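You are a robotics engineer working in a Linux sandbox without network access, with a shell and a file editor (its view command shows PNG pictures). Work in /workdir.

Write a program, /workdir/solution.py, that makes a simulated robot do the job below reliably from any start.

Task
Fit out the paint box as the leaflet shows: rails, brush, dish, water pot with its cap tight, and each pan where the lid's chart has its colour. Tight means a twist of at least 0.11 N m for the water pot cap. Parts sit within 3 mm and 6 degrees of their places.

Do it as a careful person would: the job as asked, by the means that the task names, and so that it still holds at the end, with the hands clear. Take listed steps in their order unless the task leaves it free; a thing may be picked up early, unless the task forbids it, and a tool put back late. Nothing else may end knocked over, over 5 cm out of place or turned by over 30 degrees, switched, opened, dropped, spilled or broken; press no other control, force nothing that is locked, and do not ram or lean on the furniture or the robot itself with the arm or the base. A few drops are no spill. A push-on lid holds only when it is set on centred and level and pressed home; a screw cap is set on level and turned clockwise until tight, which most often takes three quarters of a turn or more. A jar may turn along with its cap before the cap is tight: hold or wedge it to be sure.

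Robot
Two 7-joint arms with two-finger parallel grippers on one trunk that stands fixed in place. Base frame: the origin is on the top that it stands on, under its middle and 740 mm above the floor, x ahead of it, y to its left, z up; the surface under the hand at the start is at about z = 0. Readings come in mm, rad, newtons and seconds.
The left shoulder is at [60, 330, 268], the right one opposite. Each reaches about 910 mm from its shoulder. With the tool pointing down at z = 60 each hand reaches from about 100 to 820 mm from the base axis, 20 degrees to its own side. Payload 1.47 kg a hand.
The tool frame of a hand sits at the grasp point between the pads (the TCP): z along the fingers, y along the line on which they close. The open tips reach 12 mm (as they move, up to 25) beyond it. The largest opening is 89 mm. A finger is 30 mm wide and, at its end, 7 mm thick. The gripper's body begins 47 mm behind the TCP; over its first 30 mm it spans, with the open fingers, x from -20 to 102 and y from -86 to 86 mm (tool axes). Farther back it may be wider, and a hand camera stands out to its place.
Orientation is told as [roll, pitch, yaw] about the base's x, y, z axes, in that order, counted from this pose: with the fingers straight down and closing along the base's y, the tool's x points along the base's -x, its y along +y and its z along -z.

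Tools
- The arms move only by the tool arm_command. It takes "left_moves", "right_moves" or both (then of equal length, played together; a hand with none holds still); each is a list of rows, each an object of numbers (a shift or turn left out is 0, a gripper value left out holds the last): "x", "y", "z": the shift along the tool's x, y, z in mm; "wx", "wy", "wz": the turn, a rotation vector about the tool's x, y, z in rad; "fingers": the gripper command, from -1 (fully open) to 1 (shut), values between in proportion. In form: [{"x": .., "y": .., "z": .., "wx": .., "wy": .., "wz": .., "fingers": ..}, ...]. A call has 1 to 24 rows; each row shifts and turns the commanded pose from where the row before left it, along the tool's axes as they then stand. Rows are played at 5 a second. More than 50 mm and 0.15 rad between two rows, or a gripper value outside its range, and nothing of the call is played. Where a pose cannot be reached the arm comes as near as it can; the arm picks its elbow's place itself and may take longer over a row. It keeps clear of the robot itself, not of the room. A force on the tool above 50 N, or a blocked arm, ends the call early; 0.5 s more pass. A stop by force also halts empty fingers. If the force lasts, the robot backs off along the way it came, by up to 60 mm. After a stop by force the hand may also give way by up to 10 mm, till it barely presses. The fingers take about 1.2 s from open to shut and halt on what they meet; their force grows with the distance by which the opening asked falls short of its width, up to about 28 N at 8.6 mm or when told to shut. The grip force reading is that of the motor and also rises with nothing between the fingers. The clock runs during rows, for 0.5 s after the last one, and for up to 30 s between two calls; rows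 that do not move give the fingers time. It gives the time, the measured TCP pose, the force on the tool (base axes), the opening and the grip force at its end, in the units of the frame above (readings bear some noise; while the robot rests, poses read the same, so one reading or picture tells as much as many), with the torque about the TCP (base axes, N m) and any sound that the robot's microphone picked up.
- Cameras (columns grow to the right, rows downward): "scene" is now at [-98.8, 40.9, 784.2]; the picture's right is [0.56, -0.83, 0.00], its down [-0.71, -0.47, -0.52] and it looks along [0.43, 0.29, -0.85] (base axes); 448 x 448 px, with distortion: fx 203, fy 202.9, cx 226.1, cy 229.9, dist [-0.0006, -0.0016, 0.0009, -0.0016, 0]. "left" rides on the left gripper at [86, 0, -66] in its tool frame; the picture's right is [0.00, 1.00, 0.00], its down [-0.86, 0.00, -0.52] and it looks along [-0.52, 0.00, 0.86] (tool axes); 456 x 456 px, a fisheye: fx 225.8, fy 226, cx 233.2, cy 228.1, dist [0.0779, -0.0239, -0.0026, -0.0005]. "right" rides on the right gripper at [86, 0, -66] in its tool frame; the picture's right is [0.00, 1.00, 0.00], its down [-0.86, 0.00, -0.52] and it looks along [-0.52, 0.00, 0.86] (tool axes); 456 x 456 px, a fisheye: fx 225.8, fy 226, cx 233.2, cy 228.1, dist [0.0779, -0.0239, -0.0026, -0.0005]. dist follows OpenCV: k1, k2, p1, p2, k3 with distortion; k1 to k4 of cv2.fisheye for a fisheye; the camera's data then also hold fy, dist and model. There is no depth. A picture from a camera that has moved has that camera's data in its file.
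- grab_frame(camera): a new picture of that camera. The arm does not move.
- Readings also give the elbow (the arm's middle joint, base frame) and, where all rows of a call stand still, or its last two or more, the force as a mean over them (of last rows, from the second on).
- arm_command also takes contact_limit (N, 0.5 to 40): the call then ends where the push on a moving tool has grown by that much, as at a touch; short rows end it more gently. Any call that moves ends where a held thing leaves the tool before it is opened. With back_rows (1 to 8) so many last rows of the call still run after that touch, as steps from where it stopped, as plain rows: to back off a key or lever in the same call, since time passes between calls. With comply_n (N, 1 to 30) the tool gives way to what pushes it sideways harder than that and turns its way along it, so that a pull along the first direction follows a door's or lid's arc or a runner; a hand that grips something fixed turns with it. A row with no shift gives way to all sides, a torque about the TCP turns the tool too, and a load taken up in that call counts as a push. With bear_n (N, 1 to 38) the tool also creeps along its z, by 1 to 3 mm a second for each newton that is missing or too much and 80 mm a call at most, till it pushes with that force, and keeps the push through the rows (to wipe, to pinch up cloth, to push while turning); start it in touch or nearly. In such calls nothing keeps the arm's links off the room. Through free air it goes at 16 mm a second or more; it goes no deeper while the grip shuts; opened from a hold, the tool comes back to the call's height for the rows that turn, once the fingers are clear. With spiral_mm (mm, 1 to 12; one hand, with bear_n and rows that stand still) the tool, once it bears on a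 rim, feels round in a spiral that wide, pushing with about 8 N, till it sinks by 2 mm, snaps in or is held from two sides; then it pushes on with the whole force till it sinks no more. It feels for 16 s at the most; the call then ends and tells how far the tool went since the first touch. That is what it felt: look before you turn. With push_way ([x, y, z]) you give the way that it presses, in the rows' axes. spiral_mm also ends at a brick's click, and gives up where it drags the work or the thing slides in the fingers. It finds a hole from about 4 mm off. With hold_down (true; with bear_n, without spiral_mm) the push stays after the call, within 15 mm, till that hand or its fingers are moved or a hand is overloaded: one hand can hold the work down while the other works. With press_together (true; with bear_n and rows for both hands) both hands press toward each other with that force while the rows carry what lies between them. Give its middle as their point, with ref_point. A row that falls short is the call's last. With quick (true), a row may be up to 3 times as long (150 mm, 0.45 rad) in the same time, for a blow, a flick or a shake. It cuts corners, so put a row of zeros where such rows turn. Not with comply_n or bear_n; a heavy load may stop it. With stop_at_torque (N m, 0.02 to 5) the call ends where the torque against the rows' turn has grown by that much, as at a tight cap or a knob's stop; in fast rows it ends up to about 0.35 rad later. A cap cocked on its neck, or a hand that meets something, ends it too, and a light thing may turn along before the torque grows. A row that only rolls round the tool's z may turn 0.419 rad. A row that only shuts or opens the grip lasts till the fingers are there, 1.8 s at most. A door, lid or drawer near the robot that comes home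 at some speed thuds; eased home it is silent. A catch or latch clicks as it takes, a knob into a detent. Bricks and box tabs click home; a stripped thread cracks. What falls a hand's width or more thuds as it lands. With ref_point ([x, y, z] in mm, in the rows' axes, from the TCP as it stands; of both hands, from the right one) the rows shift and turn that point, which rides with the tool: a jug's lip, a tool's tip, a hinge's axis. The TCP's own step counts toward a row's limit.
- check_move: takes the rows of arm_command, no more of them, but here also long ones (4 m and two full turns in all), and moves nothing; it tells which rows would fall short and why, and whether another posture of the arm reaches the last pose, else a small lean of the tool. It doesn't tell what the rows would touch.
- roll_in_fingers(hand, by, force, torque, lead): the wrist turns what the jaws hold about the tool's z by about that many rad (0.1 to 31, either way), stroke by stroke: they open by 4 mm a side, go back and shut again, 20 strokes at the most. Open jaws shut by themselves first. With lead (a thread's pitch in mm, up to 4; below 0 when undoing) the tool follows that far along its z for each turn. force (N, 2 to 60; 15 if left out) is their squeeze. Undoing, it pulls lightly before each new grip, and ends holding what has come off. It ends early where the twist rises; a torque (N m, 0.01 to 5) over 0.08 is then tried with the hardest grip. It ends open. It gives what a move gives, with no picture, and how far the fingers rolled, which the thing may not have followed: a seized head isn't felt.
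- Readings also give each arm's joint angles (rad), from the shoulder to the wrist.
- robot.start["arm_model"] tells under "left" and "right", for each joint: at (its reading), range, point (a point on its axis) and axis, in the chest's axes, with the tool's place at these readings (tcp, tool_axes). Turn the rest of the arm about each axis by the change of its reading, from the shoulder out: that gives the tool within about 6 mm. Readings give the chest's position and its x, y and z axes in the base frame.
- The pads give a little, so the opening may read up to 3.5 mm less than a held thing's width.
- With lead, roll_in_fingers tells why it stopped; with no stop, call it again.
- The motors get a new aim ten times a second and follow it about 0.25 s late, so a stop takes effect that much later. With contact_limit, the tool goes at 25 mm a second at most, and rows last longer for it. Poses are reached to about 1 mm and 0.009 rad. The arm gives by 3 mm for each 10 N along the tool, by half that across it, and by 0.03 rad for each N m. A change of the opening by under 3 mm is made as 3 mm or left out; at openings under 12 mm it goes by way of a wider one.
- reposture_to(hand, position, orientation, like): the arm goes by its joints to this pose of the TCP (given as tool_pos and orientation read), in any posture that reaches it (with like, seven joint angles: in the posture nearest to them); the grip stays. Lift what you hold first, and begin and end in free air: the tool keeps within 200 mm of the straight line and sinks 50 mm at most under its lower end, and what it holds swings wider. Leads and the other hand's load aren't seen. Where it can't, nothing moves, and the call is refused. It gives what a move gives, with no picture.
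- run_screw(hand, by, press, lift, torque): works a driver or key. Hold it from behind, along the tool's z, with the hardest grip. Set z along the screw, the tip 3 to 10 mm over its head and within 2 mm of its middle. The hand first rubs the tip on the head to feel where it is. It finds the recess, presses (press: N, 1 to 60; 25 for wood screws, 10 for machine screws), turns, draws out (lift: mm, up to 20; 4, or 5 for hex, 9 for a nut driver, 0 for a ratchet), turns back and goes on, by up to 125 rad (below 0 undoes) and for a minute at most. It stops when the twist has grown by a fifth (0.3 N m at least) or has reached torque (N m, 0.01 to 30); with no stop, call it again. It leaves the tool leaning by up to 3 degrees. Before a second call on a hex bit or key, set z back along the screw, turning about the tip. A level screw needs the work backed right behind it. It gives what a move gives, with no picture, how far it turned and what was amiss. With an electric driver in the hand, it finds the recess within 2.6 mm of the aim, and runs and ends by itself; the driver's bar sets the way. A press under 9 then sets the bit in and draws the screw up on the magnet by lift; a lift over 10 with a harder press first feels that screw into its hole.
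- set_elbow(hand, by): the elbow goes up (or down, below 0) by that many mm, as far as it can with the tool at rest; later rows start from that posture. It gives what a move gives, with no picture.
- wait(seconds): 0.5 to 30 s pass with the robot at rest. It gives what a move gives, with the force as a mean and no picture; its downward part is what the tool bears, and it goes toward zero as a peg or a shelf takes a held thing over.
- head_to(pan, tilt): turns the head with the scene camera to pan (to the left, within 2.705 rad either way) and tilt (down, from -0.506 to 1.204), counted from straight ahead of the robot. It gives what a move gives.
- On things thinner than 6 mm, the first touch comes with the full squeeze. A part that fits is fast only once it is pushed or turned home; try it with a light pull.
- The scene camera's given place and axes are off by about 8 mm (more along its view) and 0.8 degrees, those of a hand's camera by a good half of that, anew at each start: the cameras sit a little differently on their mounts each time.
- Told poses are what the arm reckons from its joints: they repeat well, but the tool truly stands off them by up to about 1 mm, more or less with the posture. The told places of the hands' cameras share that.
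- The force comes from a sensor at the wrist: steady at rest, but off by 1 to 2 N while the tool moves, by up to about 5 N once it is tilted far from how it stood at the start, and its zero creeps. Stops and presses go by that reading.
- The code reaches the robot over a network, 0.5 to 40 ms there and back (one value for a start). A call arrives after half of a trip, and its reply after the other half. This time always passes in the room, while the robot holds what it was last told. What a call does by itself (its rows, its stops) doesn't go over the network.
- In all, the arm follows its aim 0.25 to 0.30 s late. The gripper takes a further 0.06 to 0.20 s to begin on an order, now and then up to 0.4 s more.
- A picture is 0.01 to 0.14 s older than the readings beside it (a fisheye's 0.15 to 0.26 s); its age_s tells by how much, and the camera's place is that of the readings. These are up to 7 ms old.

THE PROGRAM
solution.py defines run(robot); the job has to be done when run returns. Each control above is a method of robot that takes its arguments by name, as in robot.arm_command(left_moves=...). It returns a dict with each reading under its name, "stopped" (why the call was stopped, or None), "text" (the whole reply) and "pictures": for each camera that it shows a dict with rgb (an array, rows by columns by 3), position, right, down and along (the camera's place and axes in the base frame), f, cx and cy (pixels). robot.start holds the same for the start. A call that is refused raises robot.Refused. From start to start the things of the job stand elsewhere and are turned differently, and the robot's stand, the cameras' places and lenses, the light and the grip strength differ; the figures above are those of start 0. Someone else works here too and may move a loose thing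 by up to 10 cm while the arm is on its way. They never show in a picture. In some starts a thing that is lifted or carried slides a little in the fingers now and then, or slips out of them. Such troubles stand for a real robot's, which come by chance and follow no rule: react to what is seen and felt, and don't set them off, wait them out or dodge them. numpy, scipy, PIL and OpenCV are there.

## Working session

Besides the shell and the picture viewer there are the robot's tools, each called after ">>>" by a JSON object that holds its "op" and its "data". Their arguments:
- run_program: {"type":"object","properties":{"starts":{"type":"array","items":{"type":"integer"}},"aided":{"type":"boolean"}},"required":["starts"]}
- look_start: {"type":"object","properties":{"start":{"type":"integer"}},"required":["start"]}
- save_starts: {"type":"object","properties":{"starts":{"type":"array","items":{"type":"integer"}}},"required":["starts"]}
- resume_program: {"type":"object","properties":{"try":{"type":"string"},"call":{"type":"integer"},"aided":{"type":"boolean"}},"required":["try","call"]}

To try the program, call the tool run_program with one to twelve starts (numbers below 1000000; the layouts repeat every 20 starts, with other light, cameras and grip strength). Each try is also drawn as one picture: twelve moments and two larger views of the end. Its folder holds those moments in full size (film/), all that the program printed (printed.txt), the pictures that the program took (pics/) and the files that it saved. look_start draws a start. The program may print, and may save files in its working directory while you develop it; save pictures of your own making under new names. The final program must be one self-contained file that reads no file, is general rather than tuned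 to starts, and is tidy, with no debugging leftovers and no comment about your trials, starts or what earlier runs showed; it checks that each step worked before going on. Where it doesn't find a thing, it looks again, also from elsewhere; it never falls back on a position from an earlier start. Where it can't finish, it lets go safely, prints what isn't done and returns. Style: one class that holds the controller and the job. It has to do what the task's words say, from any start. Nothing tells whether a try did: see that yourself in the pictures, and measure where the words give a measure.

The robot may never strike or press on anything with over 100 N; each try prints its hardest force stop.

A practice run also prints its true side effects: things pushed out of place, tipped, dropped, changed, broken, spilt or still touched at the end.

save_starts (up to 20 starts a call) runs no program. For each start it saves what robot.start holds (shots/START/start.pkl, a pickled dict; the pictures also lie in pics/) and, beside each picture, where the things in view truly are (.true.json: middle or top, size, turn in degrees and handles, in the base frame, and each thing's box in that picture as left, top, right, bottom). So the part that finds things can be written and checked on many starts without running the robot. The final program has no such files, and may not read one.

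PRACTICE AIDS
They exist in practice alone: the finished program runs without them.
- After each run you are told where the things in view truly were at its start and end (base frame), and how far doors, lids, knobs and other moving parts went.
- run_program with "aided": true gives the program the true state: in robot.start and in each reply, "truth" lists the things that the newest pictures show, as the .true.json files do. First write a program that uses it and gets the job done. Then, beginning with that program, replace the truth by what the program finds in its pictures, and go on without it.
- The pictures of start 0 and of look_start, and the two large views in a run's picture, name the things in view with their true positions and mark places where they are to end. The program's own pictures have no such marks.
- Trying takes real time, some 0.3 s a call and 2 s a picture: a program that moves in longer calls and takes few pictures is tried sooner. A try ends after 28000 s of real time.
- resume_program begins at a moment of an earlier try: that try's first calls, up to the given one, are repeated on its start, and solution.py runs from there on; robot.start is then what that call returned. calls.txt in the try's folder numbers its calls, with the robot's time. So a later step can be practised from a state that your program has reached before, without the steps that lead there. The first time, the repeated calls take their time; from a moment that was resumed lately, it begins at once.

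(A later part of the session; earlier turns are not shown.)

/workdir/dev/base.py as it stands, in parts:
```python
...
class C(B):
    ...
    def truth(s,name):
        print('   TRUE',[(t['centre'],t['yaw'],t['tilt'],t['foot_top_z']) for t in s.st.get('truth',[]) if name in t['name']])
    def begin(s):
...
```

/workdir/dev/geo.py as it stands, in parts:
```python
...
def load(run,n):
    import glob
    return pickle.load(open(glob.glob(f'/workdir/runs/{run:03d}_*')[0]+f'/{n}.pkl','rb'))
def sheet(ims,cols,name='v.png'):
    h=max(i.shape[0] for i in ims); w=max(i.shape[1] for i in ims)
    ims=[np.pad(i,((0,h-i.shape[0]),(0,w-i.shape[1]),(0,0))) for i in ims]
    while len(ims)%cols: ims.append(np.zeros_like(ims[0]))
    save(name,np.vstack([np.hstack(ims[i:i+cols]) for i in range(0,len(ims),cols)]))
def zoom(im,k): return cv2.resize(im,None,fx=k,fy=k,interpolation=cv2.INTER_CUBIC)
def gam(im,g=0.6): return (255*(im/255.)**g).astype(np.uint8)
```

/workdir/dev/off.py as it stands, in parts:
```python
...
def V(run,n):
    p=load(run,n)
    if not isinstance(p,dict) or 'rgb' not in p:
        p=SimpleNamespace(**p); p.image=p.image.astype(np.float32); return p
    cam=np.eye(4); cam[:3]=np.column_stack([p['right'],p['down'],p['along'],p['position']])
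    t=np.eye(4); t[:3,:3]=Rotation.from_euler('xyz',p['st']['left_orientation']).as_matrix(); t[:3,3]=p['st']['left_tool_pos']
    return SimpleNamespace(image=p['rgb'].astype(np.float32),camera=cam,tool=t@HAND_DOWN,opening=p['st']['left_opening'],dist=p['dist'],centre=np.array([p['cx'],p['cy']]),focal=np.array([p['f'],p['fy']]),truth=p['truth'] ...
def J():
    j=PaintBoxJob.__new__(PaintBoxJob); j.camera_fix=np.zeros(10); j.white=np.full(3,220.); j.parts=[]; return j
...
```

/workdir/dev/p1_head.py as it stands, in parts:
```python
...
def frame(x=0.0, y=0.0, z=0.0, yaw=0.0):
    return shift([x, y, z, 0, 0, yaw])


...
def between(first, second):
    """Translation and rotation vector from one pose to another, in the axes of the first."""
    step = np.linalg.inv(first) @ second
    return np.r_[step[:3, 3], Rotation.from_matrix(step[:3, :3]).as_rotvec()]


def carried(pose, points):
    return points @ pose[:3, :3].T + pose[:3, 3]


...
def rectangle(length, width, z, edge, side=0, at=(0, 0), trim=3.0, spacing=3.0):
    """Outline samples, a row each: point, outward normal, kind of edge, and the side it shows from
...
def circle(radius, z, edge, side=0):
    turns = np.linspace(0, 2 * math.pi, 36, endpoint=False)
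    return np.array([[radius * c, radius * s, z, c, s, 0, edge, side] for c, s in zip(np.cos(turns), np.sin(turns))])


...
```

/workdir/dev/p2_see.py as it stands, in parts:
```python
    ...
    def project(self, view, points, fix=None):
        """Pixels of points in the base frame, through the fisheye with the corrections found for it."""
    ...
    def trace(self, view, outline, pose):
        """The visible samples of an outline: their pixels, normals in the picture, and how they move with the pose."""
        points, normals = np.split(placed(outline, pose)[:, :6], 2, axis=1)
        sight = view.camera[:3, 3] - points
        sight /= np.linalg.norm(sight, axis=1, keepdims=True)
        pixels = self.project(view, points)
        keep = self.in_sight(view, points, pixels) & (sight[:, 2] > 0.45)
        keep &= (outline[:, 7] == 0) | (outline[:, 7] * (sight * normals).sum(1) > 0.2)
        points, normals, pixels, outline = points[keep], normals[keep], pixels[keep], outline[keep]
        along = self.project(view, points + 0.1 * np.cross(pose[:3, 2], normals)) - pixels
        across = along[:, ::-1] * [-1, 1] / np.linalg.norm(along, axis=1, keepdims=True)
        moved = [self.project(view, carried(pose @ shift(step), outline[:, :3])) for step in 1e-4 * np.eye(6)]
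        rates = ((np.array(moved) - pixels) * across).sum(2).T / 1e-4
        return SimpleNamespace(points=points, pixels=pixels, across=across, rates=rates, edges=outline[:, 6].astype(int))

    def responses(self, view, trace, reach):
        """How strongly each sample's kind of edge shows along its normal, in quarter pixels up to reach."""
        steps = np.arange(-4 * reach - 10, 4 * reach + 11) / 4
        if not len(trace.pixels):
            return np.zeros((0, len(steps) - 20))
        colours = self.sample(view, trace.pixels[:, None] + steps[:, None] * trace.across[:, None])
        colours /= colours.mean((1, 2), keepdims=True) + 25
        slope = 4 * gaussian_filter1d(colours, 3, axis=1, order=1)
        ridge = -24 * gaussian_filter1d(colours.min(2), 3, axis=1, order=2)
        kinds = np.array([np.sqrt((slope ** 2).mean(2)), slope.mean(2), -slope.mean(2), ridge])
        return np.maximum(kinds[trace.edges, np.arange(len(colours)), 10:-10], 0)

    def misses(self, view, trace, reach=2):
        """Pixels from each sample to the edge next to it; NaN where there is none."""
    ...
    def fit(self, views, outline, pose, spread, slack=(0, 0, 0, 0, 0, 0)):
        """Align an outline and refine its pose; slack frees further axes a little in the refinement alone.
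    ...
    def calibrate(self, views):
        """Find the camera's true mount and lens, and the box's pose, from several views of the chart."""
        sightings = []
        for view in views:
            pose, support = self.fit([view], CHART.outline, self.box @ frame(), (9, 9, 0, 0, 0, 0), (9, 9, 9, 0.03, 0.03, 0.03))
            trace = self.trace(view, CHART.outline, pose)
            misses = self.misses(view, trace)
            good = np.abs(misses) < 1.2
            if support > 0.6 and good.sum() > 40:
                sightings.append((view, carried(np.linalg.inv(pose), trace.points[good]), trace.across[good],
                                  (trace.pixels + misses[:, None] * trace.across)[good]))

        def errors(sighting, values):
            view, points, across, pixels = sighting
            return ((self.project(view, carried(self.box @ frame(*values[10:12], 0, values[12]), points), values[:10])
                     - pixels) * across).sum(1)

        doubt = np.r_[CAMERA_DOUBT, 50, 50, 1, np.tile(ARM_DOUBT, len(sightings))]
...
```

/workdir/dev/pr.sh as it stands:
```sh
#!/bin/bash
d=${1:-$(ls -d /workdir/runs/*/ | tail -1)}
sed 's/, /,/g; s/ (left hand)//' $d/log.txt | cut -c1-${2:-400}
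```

View /workdir/pics/v.png

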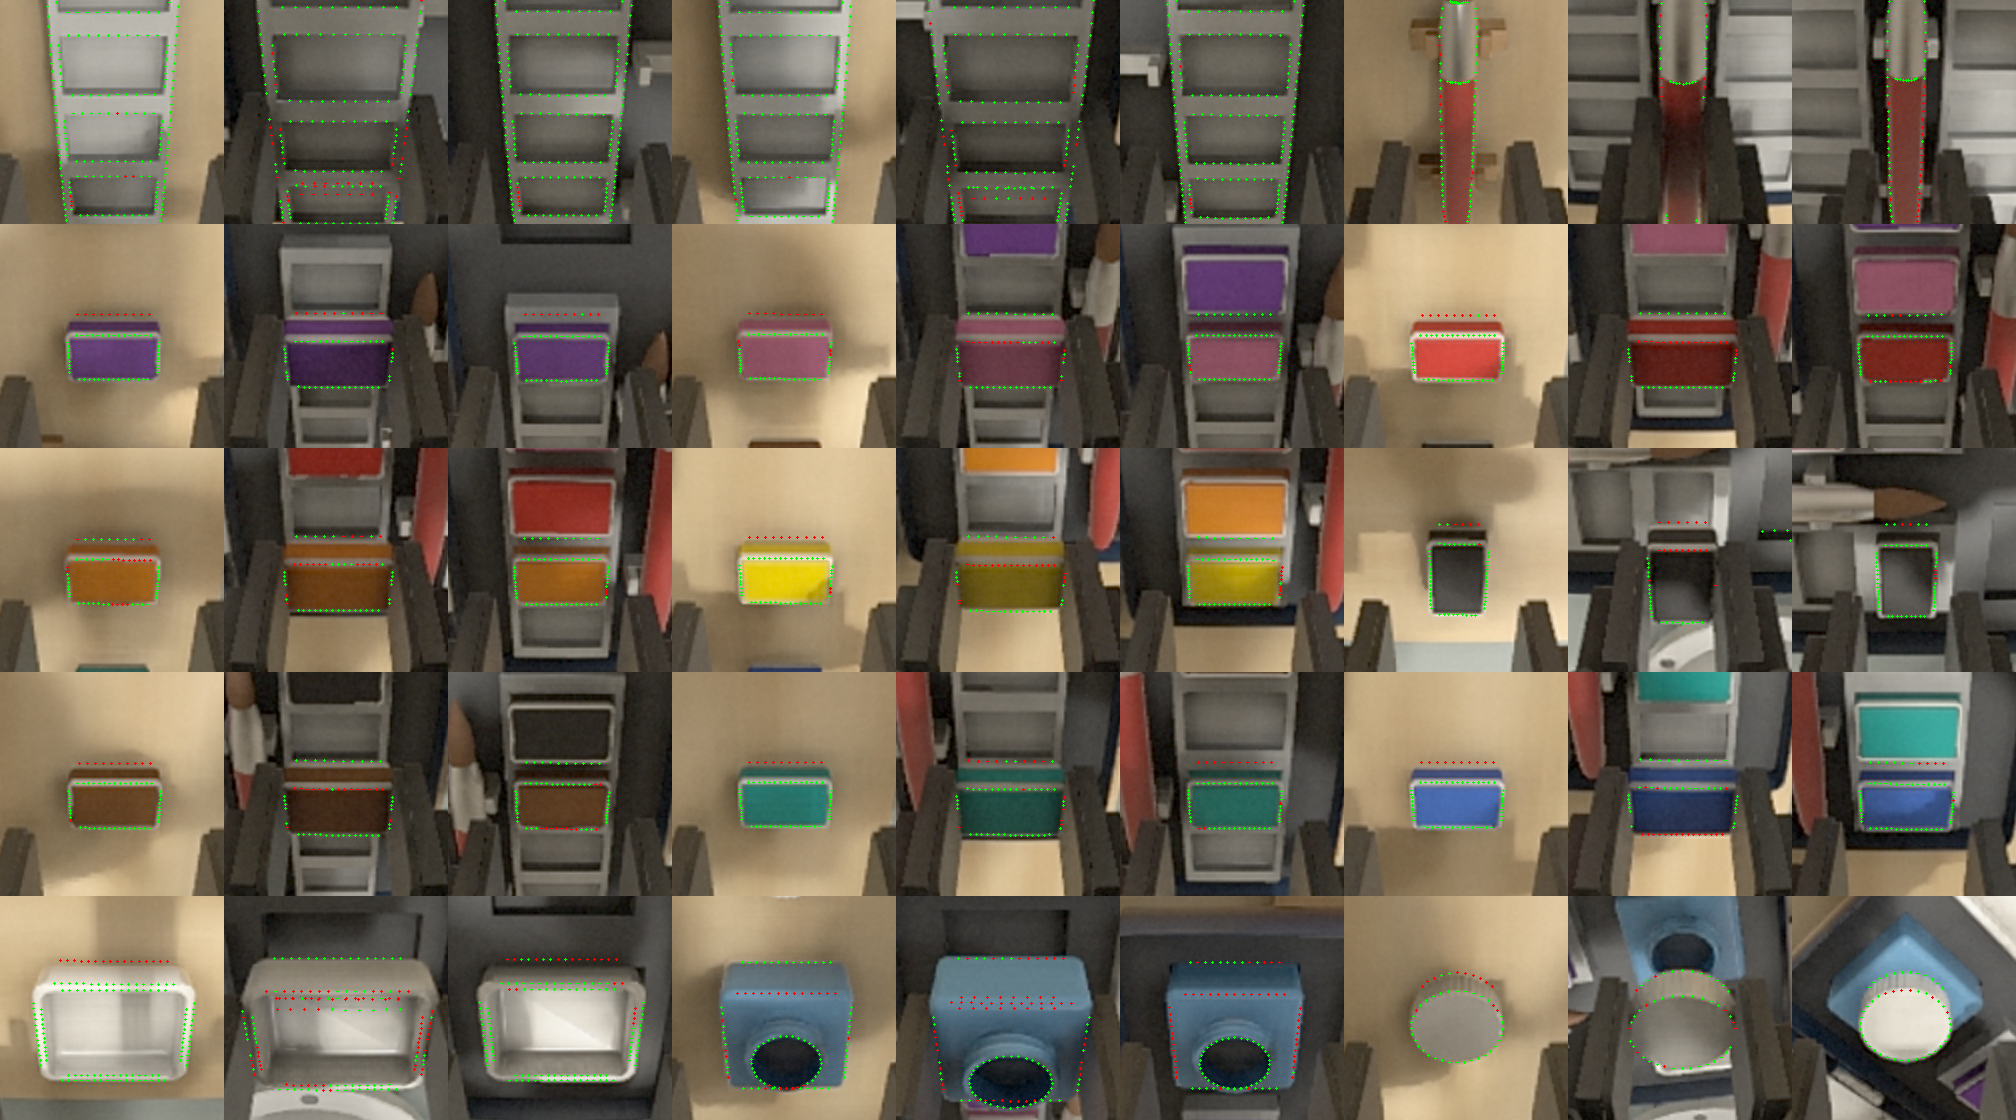

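```bash
cd /workdir/dev; sed -i 's/ridge = -24 \* gaussian_filter1d(colours.min(2), 3, axis=1, order=2)/ridge = -40 * gaussian_filter1d(colours.min(2), 4.5, axis=1, order=2)/; s/np.arange(-4 \* reach - 10, 4 \* reach + 11)/np.arange(-4 * reach - 12, 4 * reach + 13)/; s/len(steps) - 20/len(steps) - 24/; s/10:-10\]/12:-12]/' p2_see.py
sed -i 's/return SimpleNamespace(points=points, pixels=pixels/return SimpleNamespace(keep=keep, pixels=pixels/; s/carried(np.linalg.inv(pose), trace.points\[good\])/CHART.outline[trace.keep][good, :3]/' p2_see.py
cat > dims.py <<'EOF'
from off import *
import os
from scipy.optimize import least_squares
M={'pan':(lambda d:np.vstack([rectangle(d[0],d[1],d[2],LINE,spacing=2),rectangle(d[3],d[3]+11,d[4],STEP,1,trim=4)]),[18.3,29.2,11.3,16,0.3]),
'rail':(lambda d:np.vstack([rectangle(d[0],d[1],d[2],STEP),rectangle(d[3],d[3]-103,0,STEP,1)]+[rectangle(d[4],d[5],d[2],STEP,at=(x,0)) for x in SLOTS]),[139,36,14,139,20,31]),
'dish':(lambda d:np.vstack([rectangle(d[0],d[0]-10,d[1],STEP,trim=7),rectangle(d[2],d[2]-10,d[3],STEP,trim=7),rectangle(d[4],d[4]-10,d[5],STEP,1,trim=7)]),[49.6,14.5,45,14.5,46.5,.5]),
'pot':(lambda d:np.vstack([rectangle(d[0],d[0],d[1],STEP,trim=5),rectangle(d[2],d[2],d[3],STEP,1,trim=5),circle(d[4],d[5],RISE)]),[39.5,19,39.5,.5,10.5,27]),
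'cap':(lambda d:np.vstack([circle(d[0],d[1],STEP),circle(d[2],d[3],STEP,1)]),[14.7,10,14.7,0.5])}
import sys
for name,(mk,d) in M.items():
    data=[]
    for run in (5,13):
        j=J(); j.camera_fix=np.load('/tmp/fix5.npy')
        for f in sorted(glob.glob(f'/workdir/runs/{run:03d}_*/*.pkl')):
            v=V(run,os.path.basename(f)[:-4])
            for t in v.truth:
                if t['name'].endswith(name) and t['foot_top_z'][0]==9 and t['yaw']==-90:
                    p=frame(*t['centre'][:2],9,QUARTER)
                    if np.linalg.norm(p[:3,3]-v.camera[:3,3])<230 and j.trace(v,mk(d),p).keep.mean()>.5: data.append([v,p,p])
    data=data[::max(1,len(data)//40)]; d0=np.array(d,float); d=d0.copy()
    for it in range(4):
        obs=[];sup=[]
        for r in data:
            v=r[0]; r[2],s=j.fit([v],mk(d),r[1],(2,2,0,0,0,0),(2,2,0,0,0,.02)); t=j.trace(v,mk(d),r[2]); m=j.misses(v,t,3); ok=np.isfinite(m); sup.append(s)
            obs.append((np.flatnonzero(t.keep)[ok],(t.pixels+m[:,None]*t.across)[ok],t.across[ok]))
        n=len(d)
        def f(x):
            o=mk(x[:n])[:,:3] if len(mk(x[:n]))==len(mk(d)) else None
            if o is None: o=mk(d)[:,:3]+sum((mk(d+1e-4*e)[:,:3]-mk(d)[:,:3])/1e-4*c for e,c in zip(np.eye(n),x[:n]-d))
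            P=x[n:].reshape(-1,3)
            return np.concatenate([((j.project(r[0],carried(r[1]@frame(p[0],p[1],0,p[2]),o[i]))-e)*a).sum(1) for r,p,(i,e,a) in zip(data,P,obs)]+[np.repeat(P[:,:2].ravel()*.4,8),(x[:n]-d0)*.3])
        x=least_squares(f,np.r_[d,np.ravel([between(r[1],r[2])[[0,1,5]] for r in data])],loss='cauchy',f_scale=.5,x_scale='jac',max_nfev=6).x; d=x[:n]
        print(name,len(data),d,round(np.mean(sup),2),x[n:].reshape(-1,3).std(0),flush=True)
EOF
python3 dims.py
```

```text
pan 41 [18.52 29.5  11.25 17.    1.69] 0.87 [0.71 0.6  0.01]
pan 41 [18.52 29.42 11.52 17.61  2.52] 0.92 [0.69 0.53 0.01]
pan 41 [18.52 29.42 11.52 17.64  2.54] 0.92 [0.69 0.53 0.01]
pan 41 [18.52 29.42 11.52 17.65  2.55] 0.92 [0.69 0.53 0.01]
rail 10 [138.53  35.86  14.48 138.29  20.    30.99] 0.93 [0.37 0.59 0.  ]
rail 10 [138.53  35.86  14.48 138.29  20.    31.  ] 0.94 [0.37 0.59 0.  ]
rail 10 [138.53  35.86  14.48 138.29  20.    31.  ] 0.94 [0.37 0.59 0.  ]
rail 10 [138.53  35.86  14.48 138.29  20.    31.  ] 0.94 [0.37 0.59 0.  ]
dish 7 [49.36 15.18 44.81 15.02 46.69  0.95] 0.85 [0.79 0.55 0.01]
dish 7 [49.36 15.17 44.81 15.   46.66  0.9 ] 0.85 [0.79 0.54 0.01]
dish 7 [49.36 15.17 44.81 15.   46.66  0.91] 0.85 [0.79 0.54 0.01]
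dish 7 [49.36 15.17 44.81 15.   46.66  0.9 ] 0.85 [0.79 0.54 0.01]
pot 6 [39.93 18.56 39.31  0.66 10.51 28.34] 0.61 [0.86 0.4  0.02]
pot 6 [39.76 19.14 39.31  1.69 10.46 29.18] 0.83 [0.49 0.09 0.01]
pot 6 [39.77 19.15 39.29  1.68 10.46 29.19] 0.85 [0.49 0.09 0.01]
pot 6 [39.77 19.15 39.28  1.68 10.46 29.19] 0.85 [0.49 0.09 0.01]
cap 9 [14.7 10.  14.7  0.5] 0.92 [0.61 0.49 0.  ]
cap 9 [14.7 10.  14.7  0.5] 0.92 [0.61 0.49 0.  ]
cap 9 [14.7 10.  14.7  0.5] 0.92 [0.61 0.49 0.  ]
cap 9 [14.7 10.  14.7  0.5] 0.92 [0.61 0.49 0.  ]
```

```bash
cd /workdir; dev/pr.sh runs/013_start0 150 | grep '^open\|^==\|^down\|^bear\|^press' | sed 's/stopped.*/T/; s/ -> [0-9.]*//' | sed -n '1,64p'; cd dev; cat > /tmp/a.py <<'EOF'
from off import *
j=J(); j.camera_fix=np.load('/tmp/fix5.npy'); ims=[]
for run,n,y in((5,'c9',452),(5,'c9',395),(5,'c10',395),(13,'rail630_after',395),(13,'rail150_near',395),(13,'rail150_after',395),(13,'pink_near',395),(13,'brown_near',395)):
    v=V(run,n); b,s=j.fit([v],CHART.outline,frame(228,390,13,QUARTER),(3,3,0,0,0,0),(3,3,.7,0,0,.01))
    k=7; r=32; im=zoom(gam(v.image,.55),k).copy()
    for z in (19,28,33,36):
        for dy in(-8.5,-6,6,8.5):
            for dx in (-3,3):
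                u=j.project(v,carried(b,np.array([y-390+dx,dy,z-13.]))); cv2.circle(im,tuple(int(a) for a in np.rint((u+.5)*k-.5)),2,{19:(0,0,255),28:(0,255,0),33:(255,0,0),36:(255,255,0)}[z],-1)
    u=j.project(v,np.array([228,y,30.])).astype(int)*k; ims.append(im[u[1]-r*k:u[1]+r*k,u[0]-r*k:u[0]+r*k])
sheet(ims,4)
EOF
python3 - < /tmp/a.py
```

```text
== rail
down [257.9,422.5,45.8] [0.001,0.0,1.567] F [0.1,-0.1,1.0] T [0.0,-0.02,0.03] op 36.0 27.3 T
press [258.1,422.6,45.7] [0.001,0.0,1.567] F [-1.9,-1.2,11.9] T [0.03,0.02,0.02] op 36.0 28.3
open [258.0,422.6,45.8] [0.001,0.0,1.567] F [0.0,0.1,0.3] T [0.0,0.0,0.0] op 40.0 0.0
== rail
down [198.0,423.9,46.1] [0.0,0.0,1.571] F [0.2,0.0,1.3] T [0.05,0.0,0.02] op 36.0 27.9 T
press [198.3,424.0,46.0] [0.002,0.002,1.571] F [-2.0,-0.9,10.7] T [0.27,0.02,0.09] op 36.0 28.0
open [198.3,423.9,46.1] [0.0,0.002,1.571] F [0.4,0.2,0.0] T [-0.01,0.06,0.01] op 40.0 0.0
== brush
down [227.7,428.8,54.3] [0.0,0.0,1.572] F [-0.2,0.5,0.5] T [-0.04,-0.02,0.01] op 10.8 28.2 T
press [227.8,428.9,54.2] [0.002,0.0,1.572] F [-2.1,-1.3,11.3] T [-0.01,0.04,0.03] op 10.8 27.6
open [227.9,429.0,54.2] [0.0,0.0,1.572] F [-0.2,0.3,0.0] T [-0.04,-0.03,0.01] op 14.8 0.1
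== purple
down [257.8,369.9,53.7] [0.0,0.002,1.571] F [0.1,0.2,0.8] T [0.04,-0.01,0.0] op 30.0 27.6 T
press [258.2,370.0,53.4] [0.002,0.002,1.571] F [-1.5,-0.8,10.7] T [0.04,0.04,0.03] op 30.0 27.7
open [258.2,370.1,53.7] [0.0,0.002,1.571] F [-0.1,0.2,0.4] T [-0.02,-0.01,0.01] op 34.0 0.0
== pink
down [258.7,396.5,57.4] [0.0,0.0,1.569] F [-0.5,0.0,0.6] T [0.01,0.02,0.0] op 30.0 28.0 T
bear [258.6,396.7,54.9] [0.0,0.0,1.569] F [1.7,0.3,3.1] T [0.02,0.04,0.0] op 30.0 27.5
press [258.9,396.6,54.4] [0.005,0.0,1.569] F [0.0,-0.1,9.0] T [-0.01,0.23,0.01] op 30.0 27.8
open [259.4,396.6,54.7] [0.005,0.0,1.571] F [1.8,0.5,0.2] T [-0.03,-0.08,0.01] op 33.6 0.0
== red p
down [257.8,423.5,56.9] [-0.001,-0.002,1.571] F [-0.1,0.6,0.0] T [0.06,-0.03,0.02] op 30.0 28.3 T
bear [258.5,423.8,54.4] [0.005,-0.002,1.571] F [0.8,0.1,9.5] T [0.02,0.21,0.01] op 30.0 27.8
press [258.6,423.7,54.2] [0.005,0.0,1.571] F [-0.4,0.1,9.0] T [-0.06,0.21,0.01] op 30.0 27.8
open [258.7,423.6,55.1] [0.007,0.0,1.571] F [1.3,0.2,1.9] T [-0.02,-0.02,0.01] op 33.6 0.1
== orange
down [257.6,450.6,57.6] [0.0,0.002,1.571] F [-0.4,0.5,0.9] T [-0.02,0.0,0.01] op 30.0 27.9 T
bear [258.3,451.0,54.7] [0.0,0.002,1.571] F [-0.2,0.1,1.5] T [-0.06,0.04,0.03] op 30.0 27.5
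press [258.5,450.8,54.3] [0.007,0.003,1.571] F [-0.8,-0.6,9.5] T [0.02,0.26,0.0] op 30.0 27.9
open [259.0,450.7,54.6] [0.007,0.003,1.571] F [2.1,0.1,-0.1] T [-0.01,-0.04,0.01] op 33.6 0.1
== yellow p
down [258.3,478.1,57.2] [0.0,-0.002,1.571] F [0.1,0.2,0.1] T [-0.03,0.03,0.01] op 30.0 27.6 T
bear [258.3,478.4,53.7] [0.0,0.002,1.571] F [-1.9,-1.2,11.0] T [-0.04,0.04,0.02] op 30.0 28.0
press [258.6,477.7,53.5] [0.0,0.0,1.571] F [-2.3,-0.8,10.5] T [-0.04,0.03,0.0] op 30.0 27.4
open [258.6,477.7,53.7] [0.0,-0.002,1.571] F [0.0,0.2,0.2] T [-0.01,-0.01,0.02] op 34.0 0.0
== black
down [198.5,370.1,54.5] [0.0,0.002,3.14] F [-0.3,-0.2,1.4] T [0.07,-0.03,0.02] op 18.8 27.8 T
press [198.7,370.3,54.3] [0.002,0.0,3.14] F [-1.7,-1.1,10.3] T [0.08,0.04,0.03] op 18.8 28.4
open [198.6,370.2,54.5] [0.0,0.002,3.14] F [-0.3,-0.3,0.5] T [0.05,-0.04,0.02] op 22.8 0.1
== brown
down [198.2,396.7,58.7] [0.002,0.001,1.571] F [-0.5,0.1,0.5] T [-0.02,-0.05,0.02] op 30.0 27.7 T
bear [198.4,397.1,56.8] [0.0,0.003,1.571] F [-2.2,-0.1,5.7] T [0.03,-0.08,0.02] op 30.0 28.0
press [197.8,396.7,54.7] [-0.005,0.003,1.571] F [-4.2,-1.0,10.9] T [-0.02,-0.23,0.0] op 30.0 28.0
open [197.2,396.6,54.8] [-0.003,0.003,1.572] F [-2.2,0.2,0.1] T [0.0,0.04,0.02] op 33.6 0.1
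== green
== teal
down [198.4,451.5,58.3] [0.0,0.002,1.571] F [-0.7,-0.2,2.0] T [0.0,-0.08,0.01] op 30.0 28.0 T
bear [198.3,451.5,57.8] [-0.002,0.002,1.571] F [-0.1,-0.6,7.0] T [-0.01,-0.12,0.02] op 30.0 28.0
bear [198.8,452.0,57.8] [-0.004,0.002,1.571] F [-1.3,-1.1,7.8] T [-0.02,-0.13,-0.01] op 30.0 28.1
bear [197.6,450.6,55.3] [0.002,0.002,1.573] F [-1.9,0.1,0.9] T [0.0,-0.05,0.02] op 30.0 27.9
press [197.9,450.3,54.6] [-0.002,0.005,1.569] F [-5.4,-1.6,9.7] T [-0.04,-0.18,-0.02] op 30.0 28.1
open [197.2,450.2,54.9] [0.0,0.005,1.569] F [-2.4,0.3,-0.1] T [0.01,0.0,0.04] op 33.6 0.1
== blue
down [198.2,477.8,54.9] [-0.002,0.003,1.569] F [0.1,-0.1,0.8] T [0.03,-0.04,0.02] op 30.0 27.7 T
press [198.3,478.3,54.5] [-0.002,0.005,1.571] F [-1.2,-1.5,11.3] T [-0.02,-0.04,0.01] op 30.0 27.6
open [198.4,478.3,54.8] [-0.002,0.003,1.569] F [-0.2,0.0,0.2] T [0.01,-0.04,0.02] op 34.0 0.0
== dish
down [199.8,316.1,51.2] [0.0,-0.002,-3.14] F [-0.2,0.0,-0.2] T [0.01,-0.05,0.01] op 49.9 27.6 T
bear [199.6,315.8,46.1] [0.0,0.0,-3.14] F [-0.3,0.2,0.8] T [0.04,-0.05,0.02] op 49.9 27.0
press [199.7,316.2,45.9] [-0.001,0.0,-3.14] F [-3.2,-0.6,11.3] T [0.11,-0.06,0.02] op 49.9 27.3
open [199.0,315.7,46.0] [0.0,0.0,-3.14] F [-0.2,0.1,0.1] T [0.03,-0.06,0.02] op 54.0 0.0
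== square water
down [257.0,315.9,47.8] [0.001,0.0,1.57] F [-0.3,-0.3,0.8] T [0.04,-0.06,0.02] op 40.0 27.1 T
```

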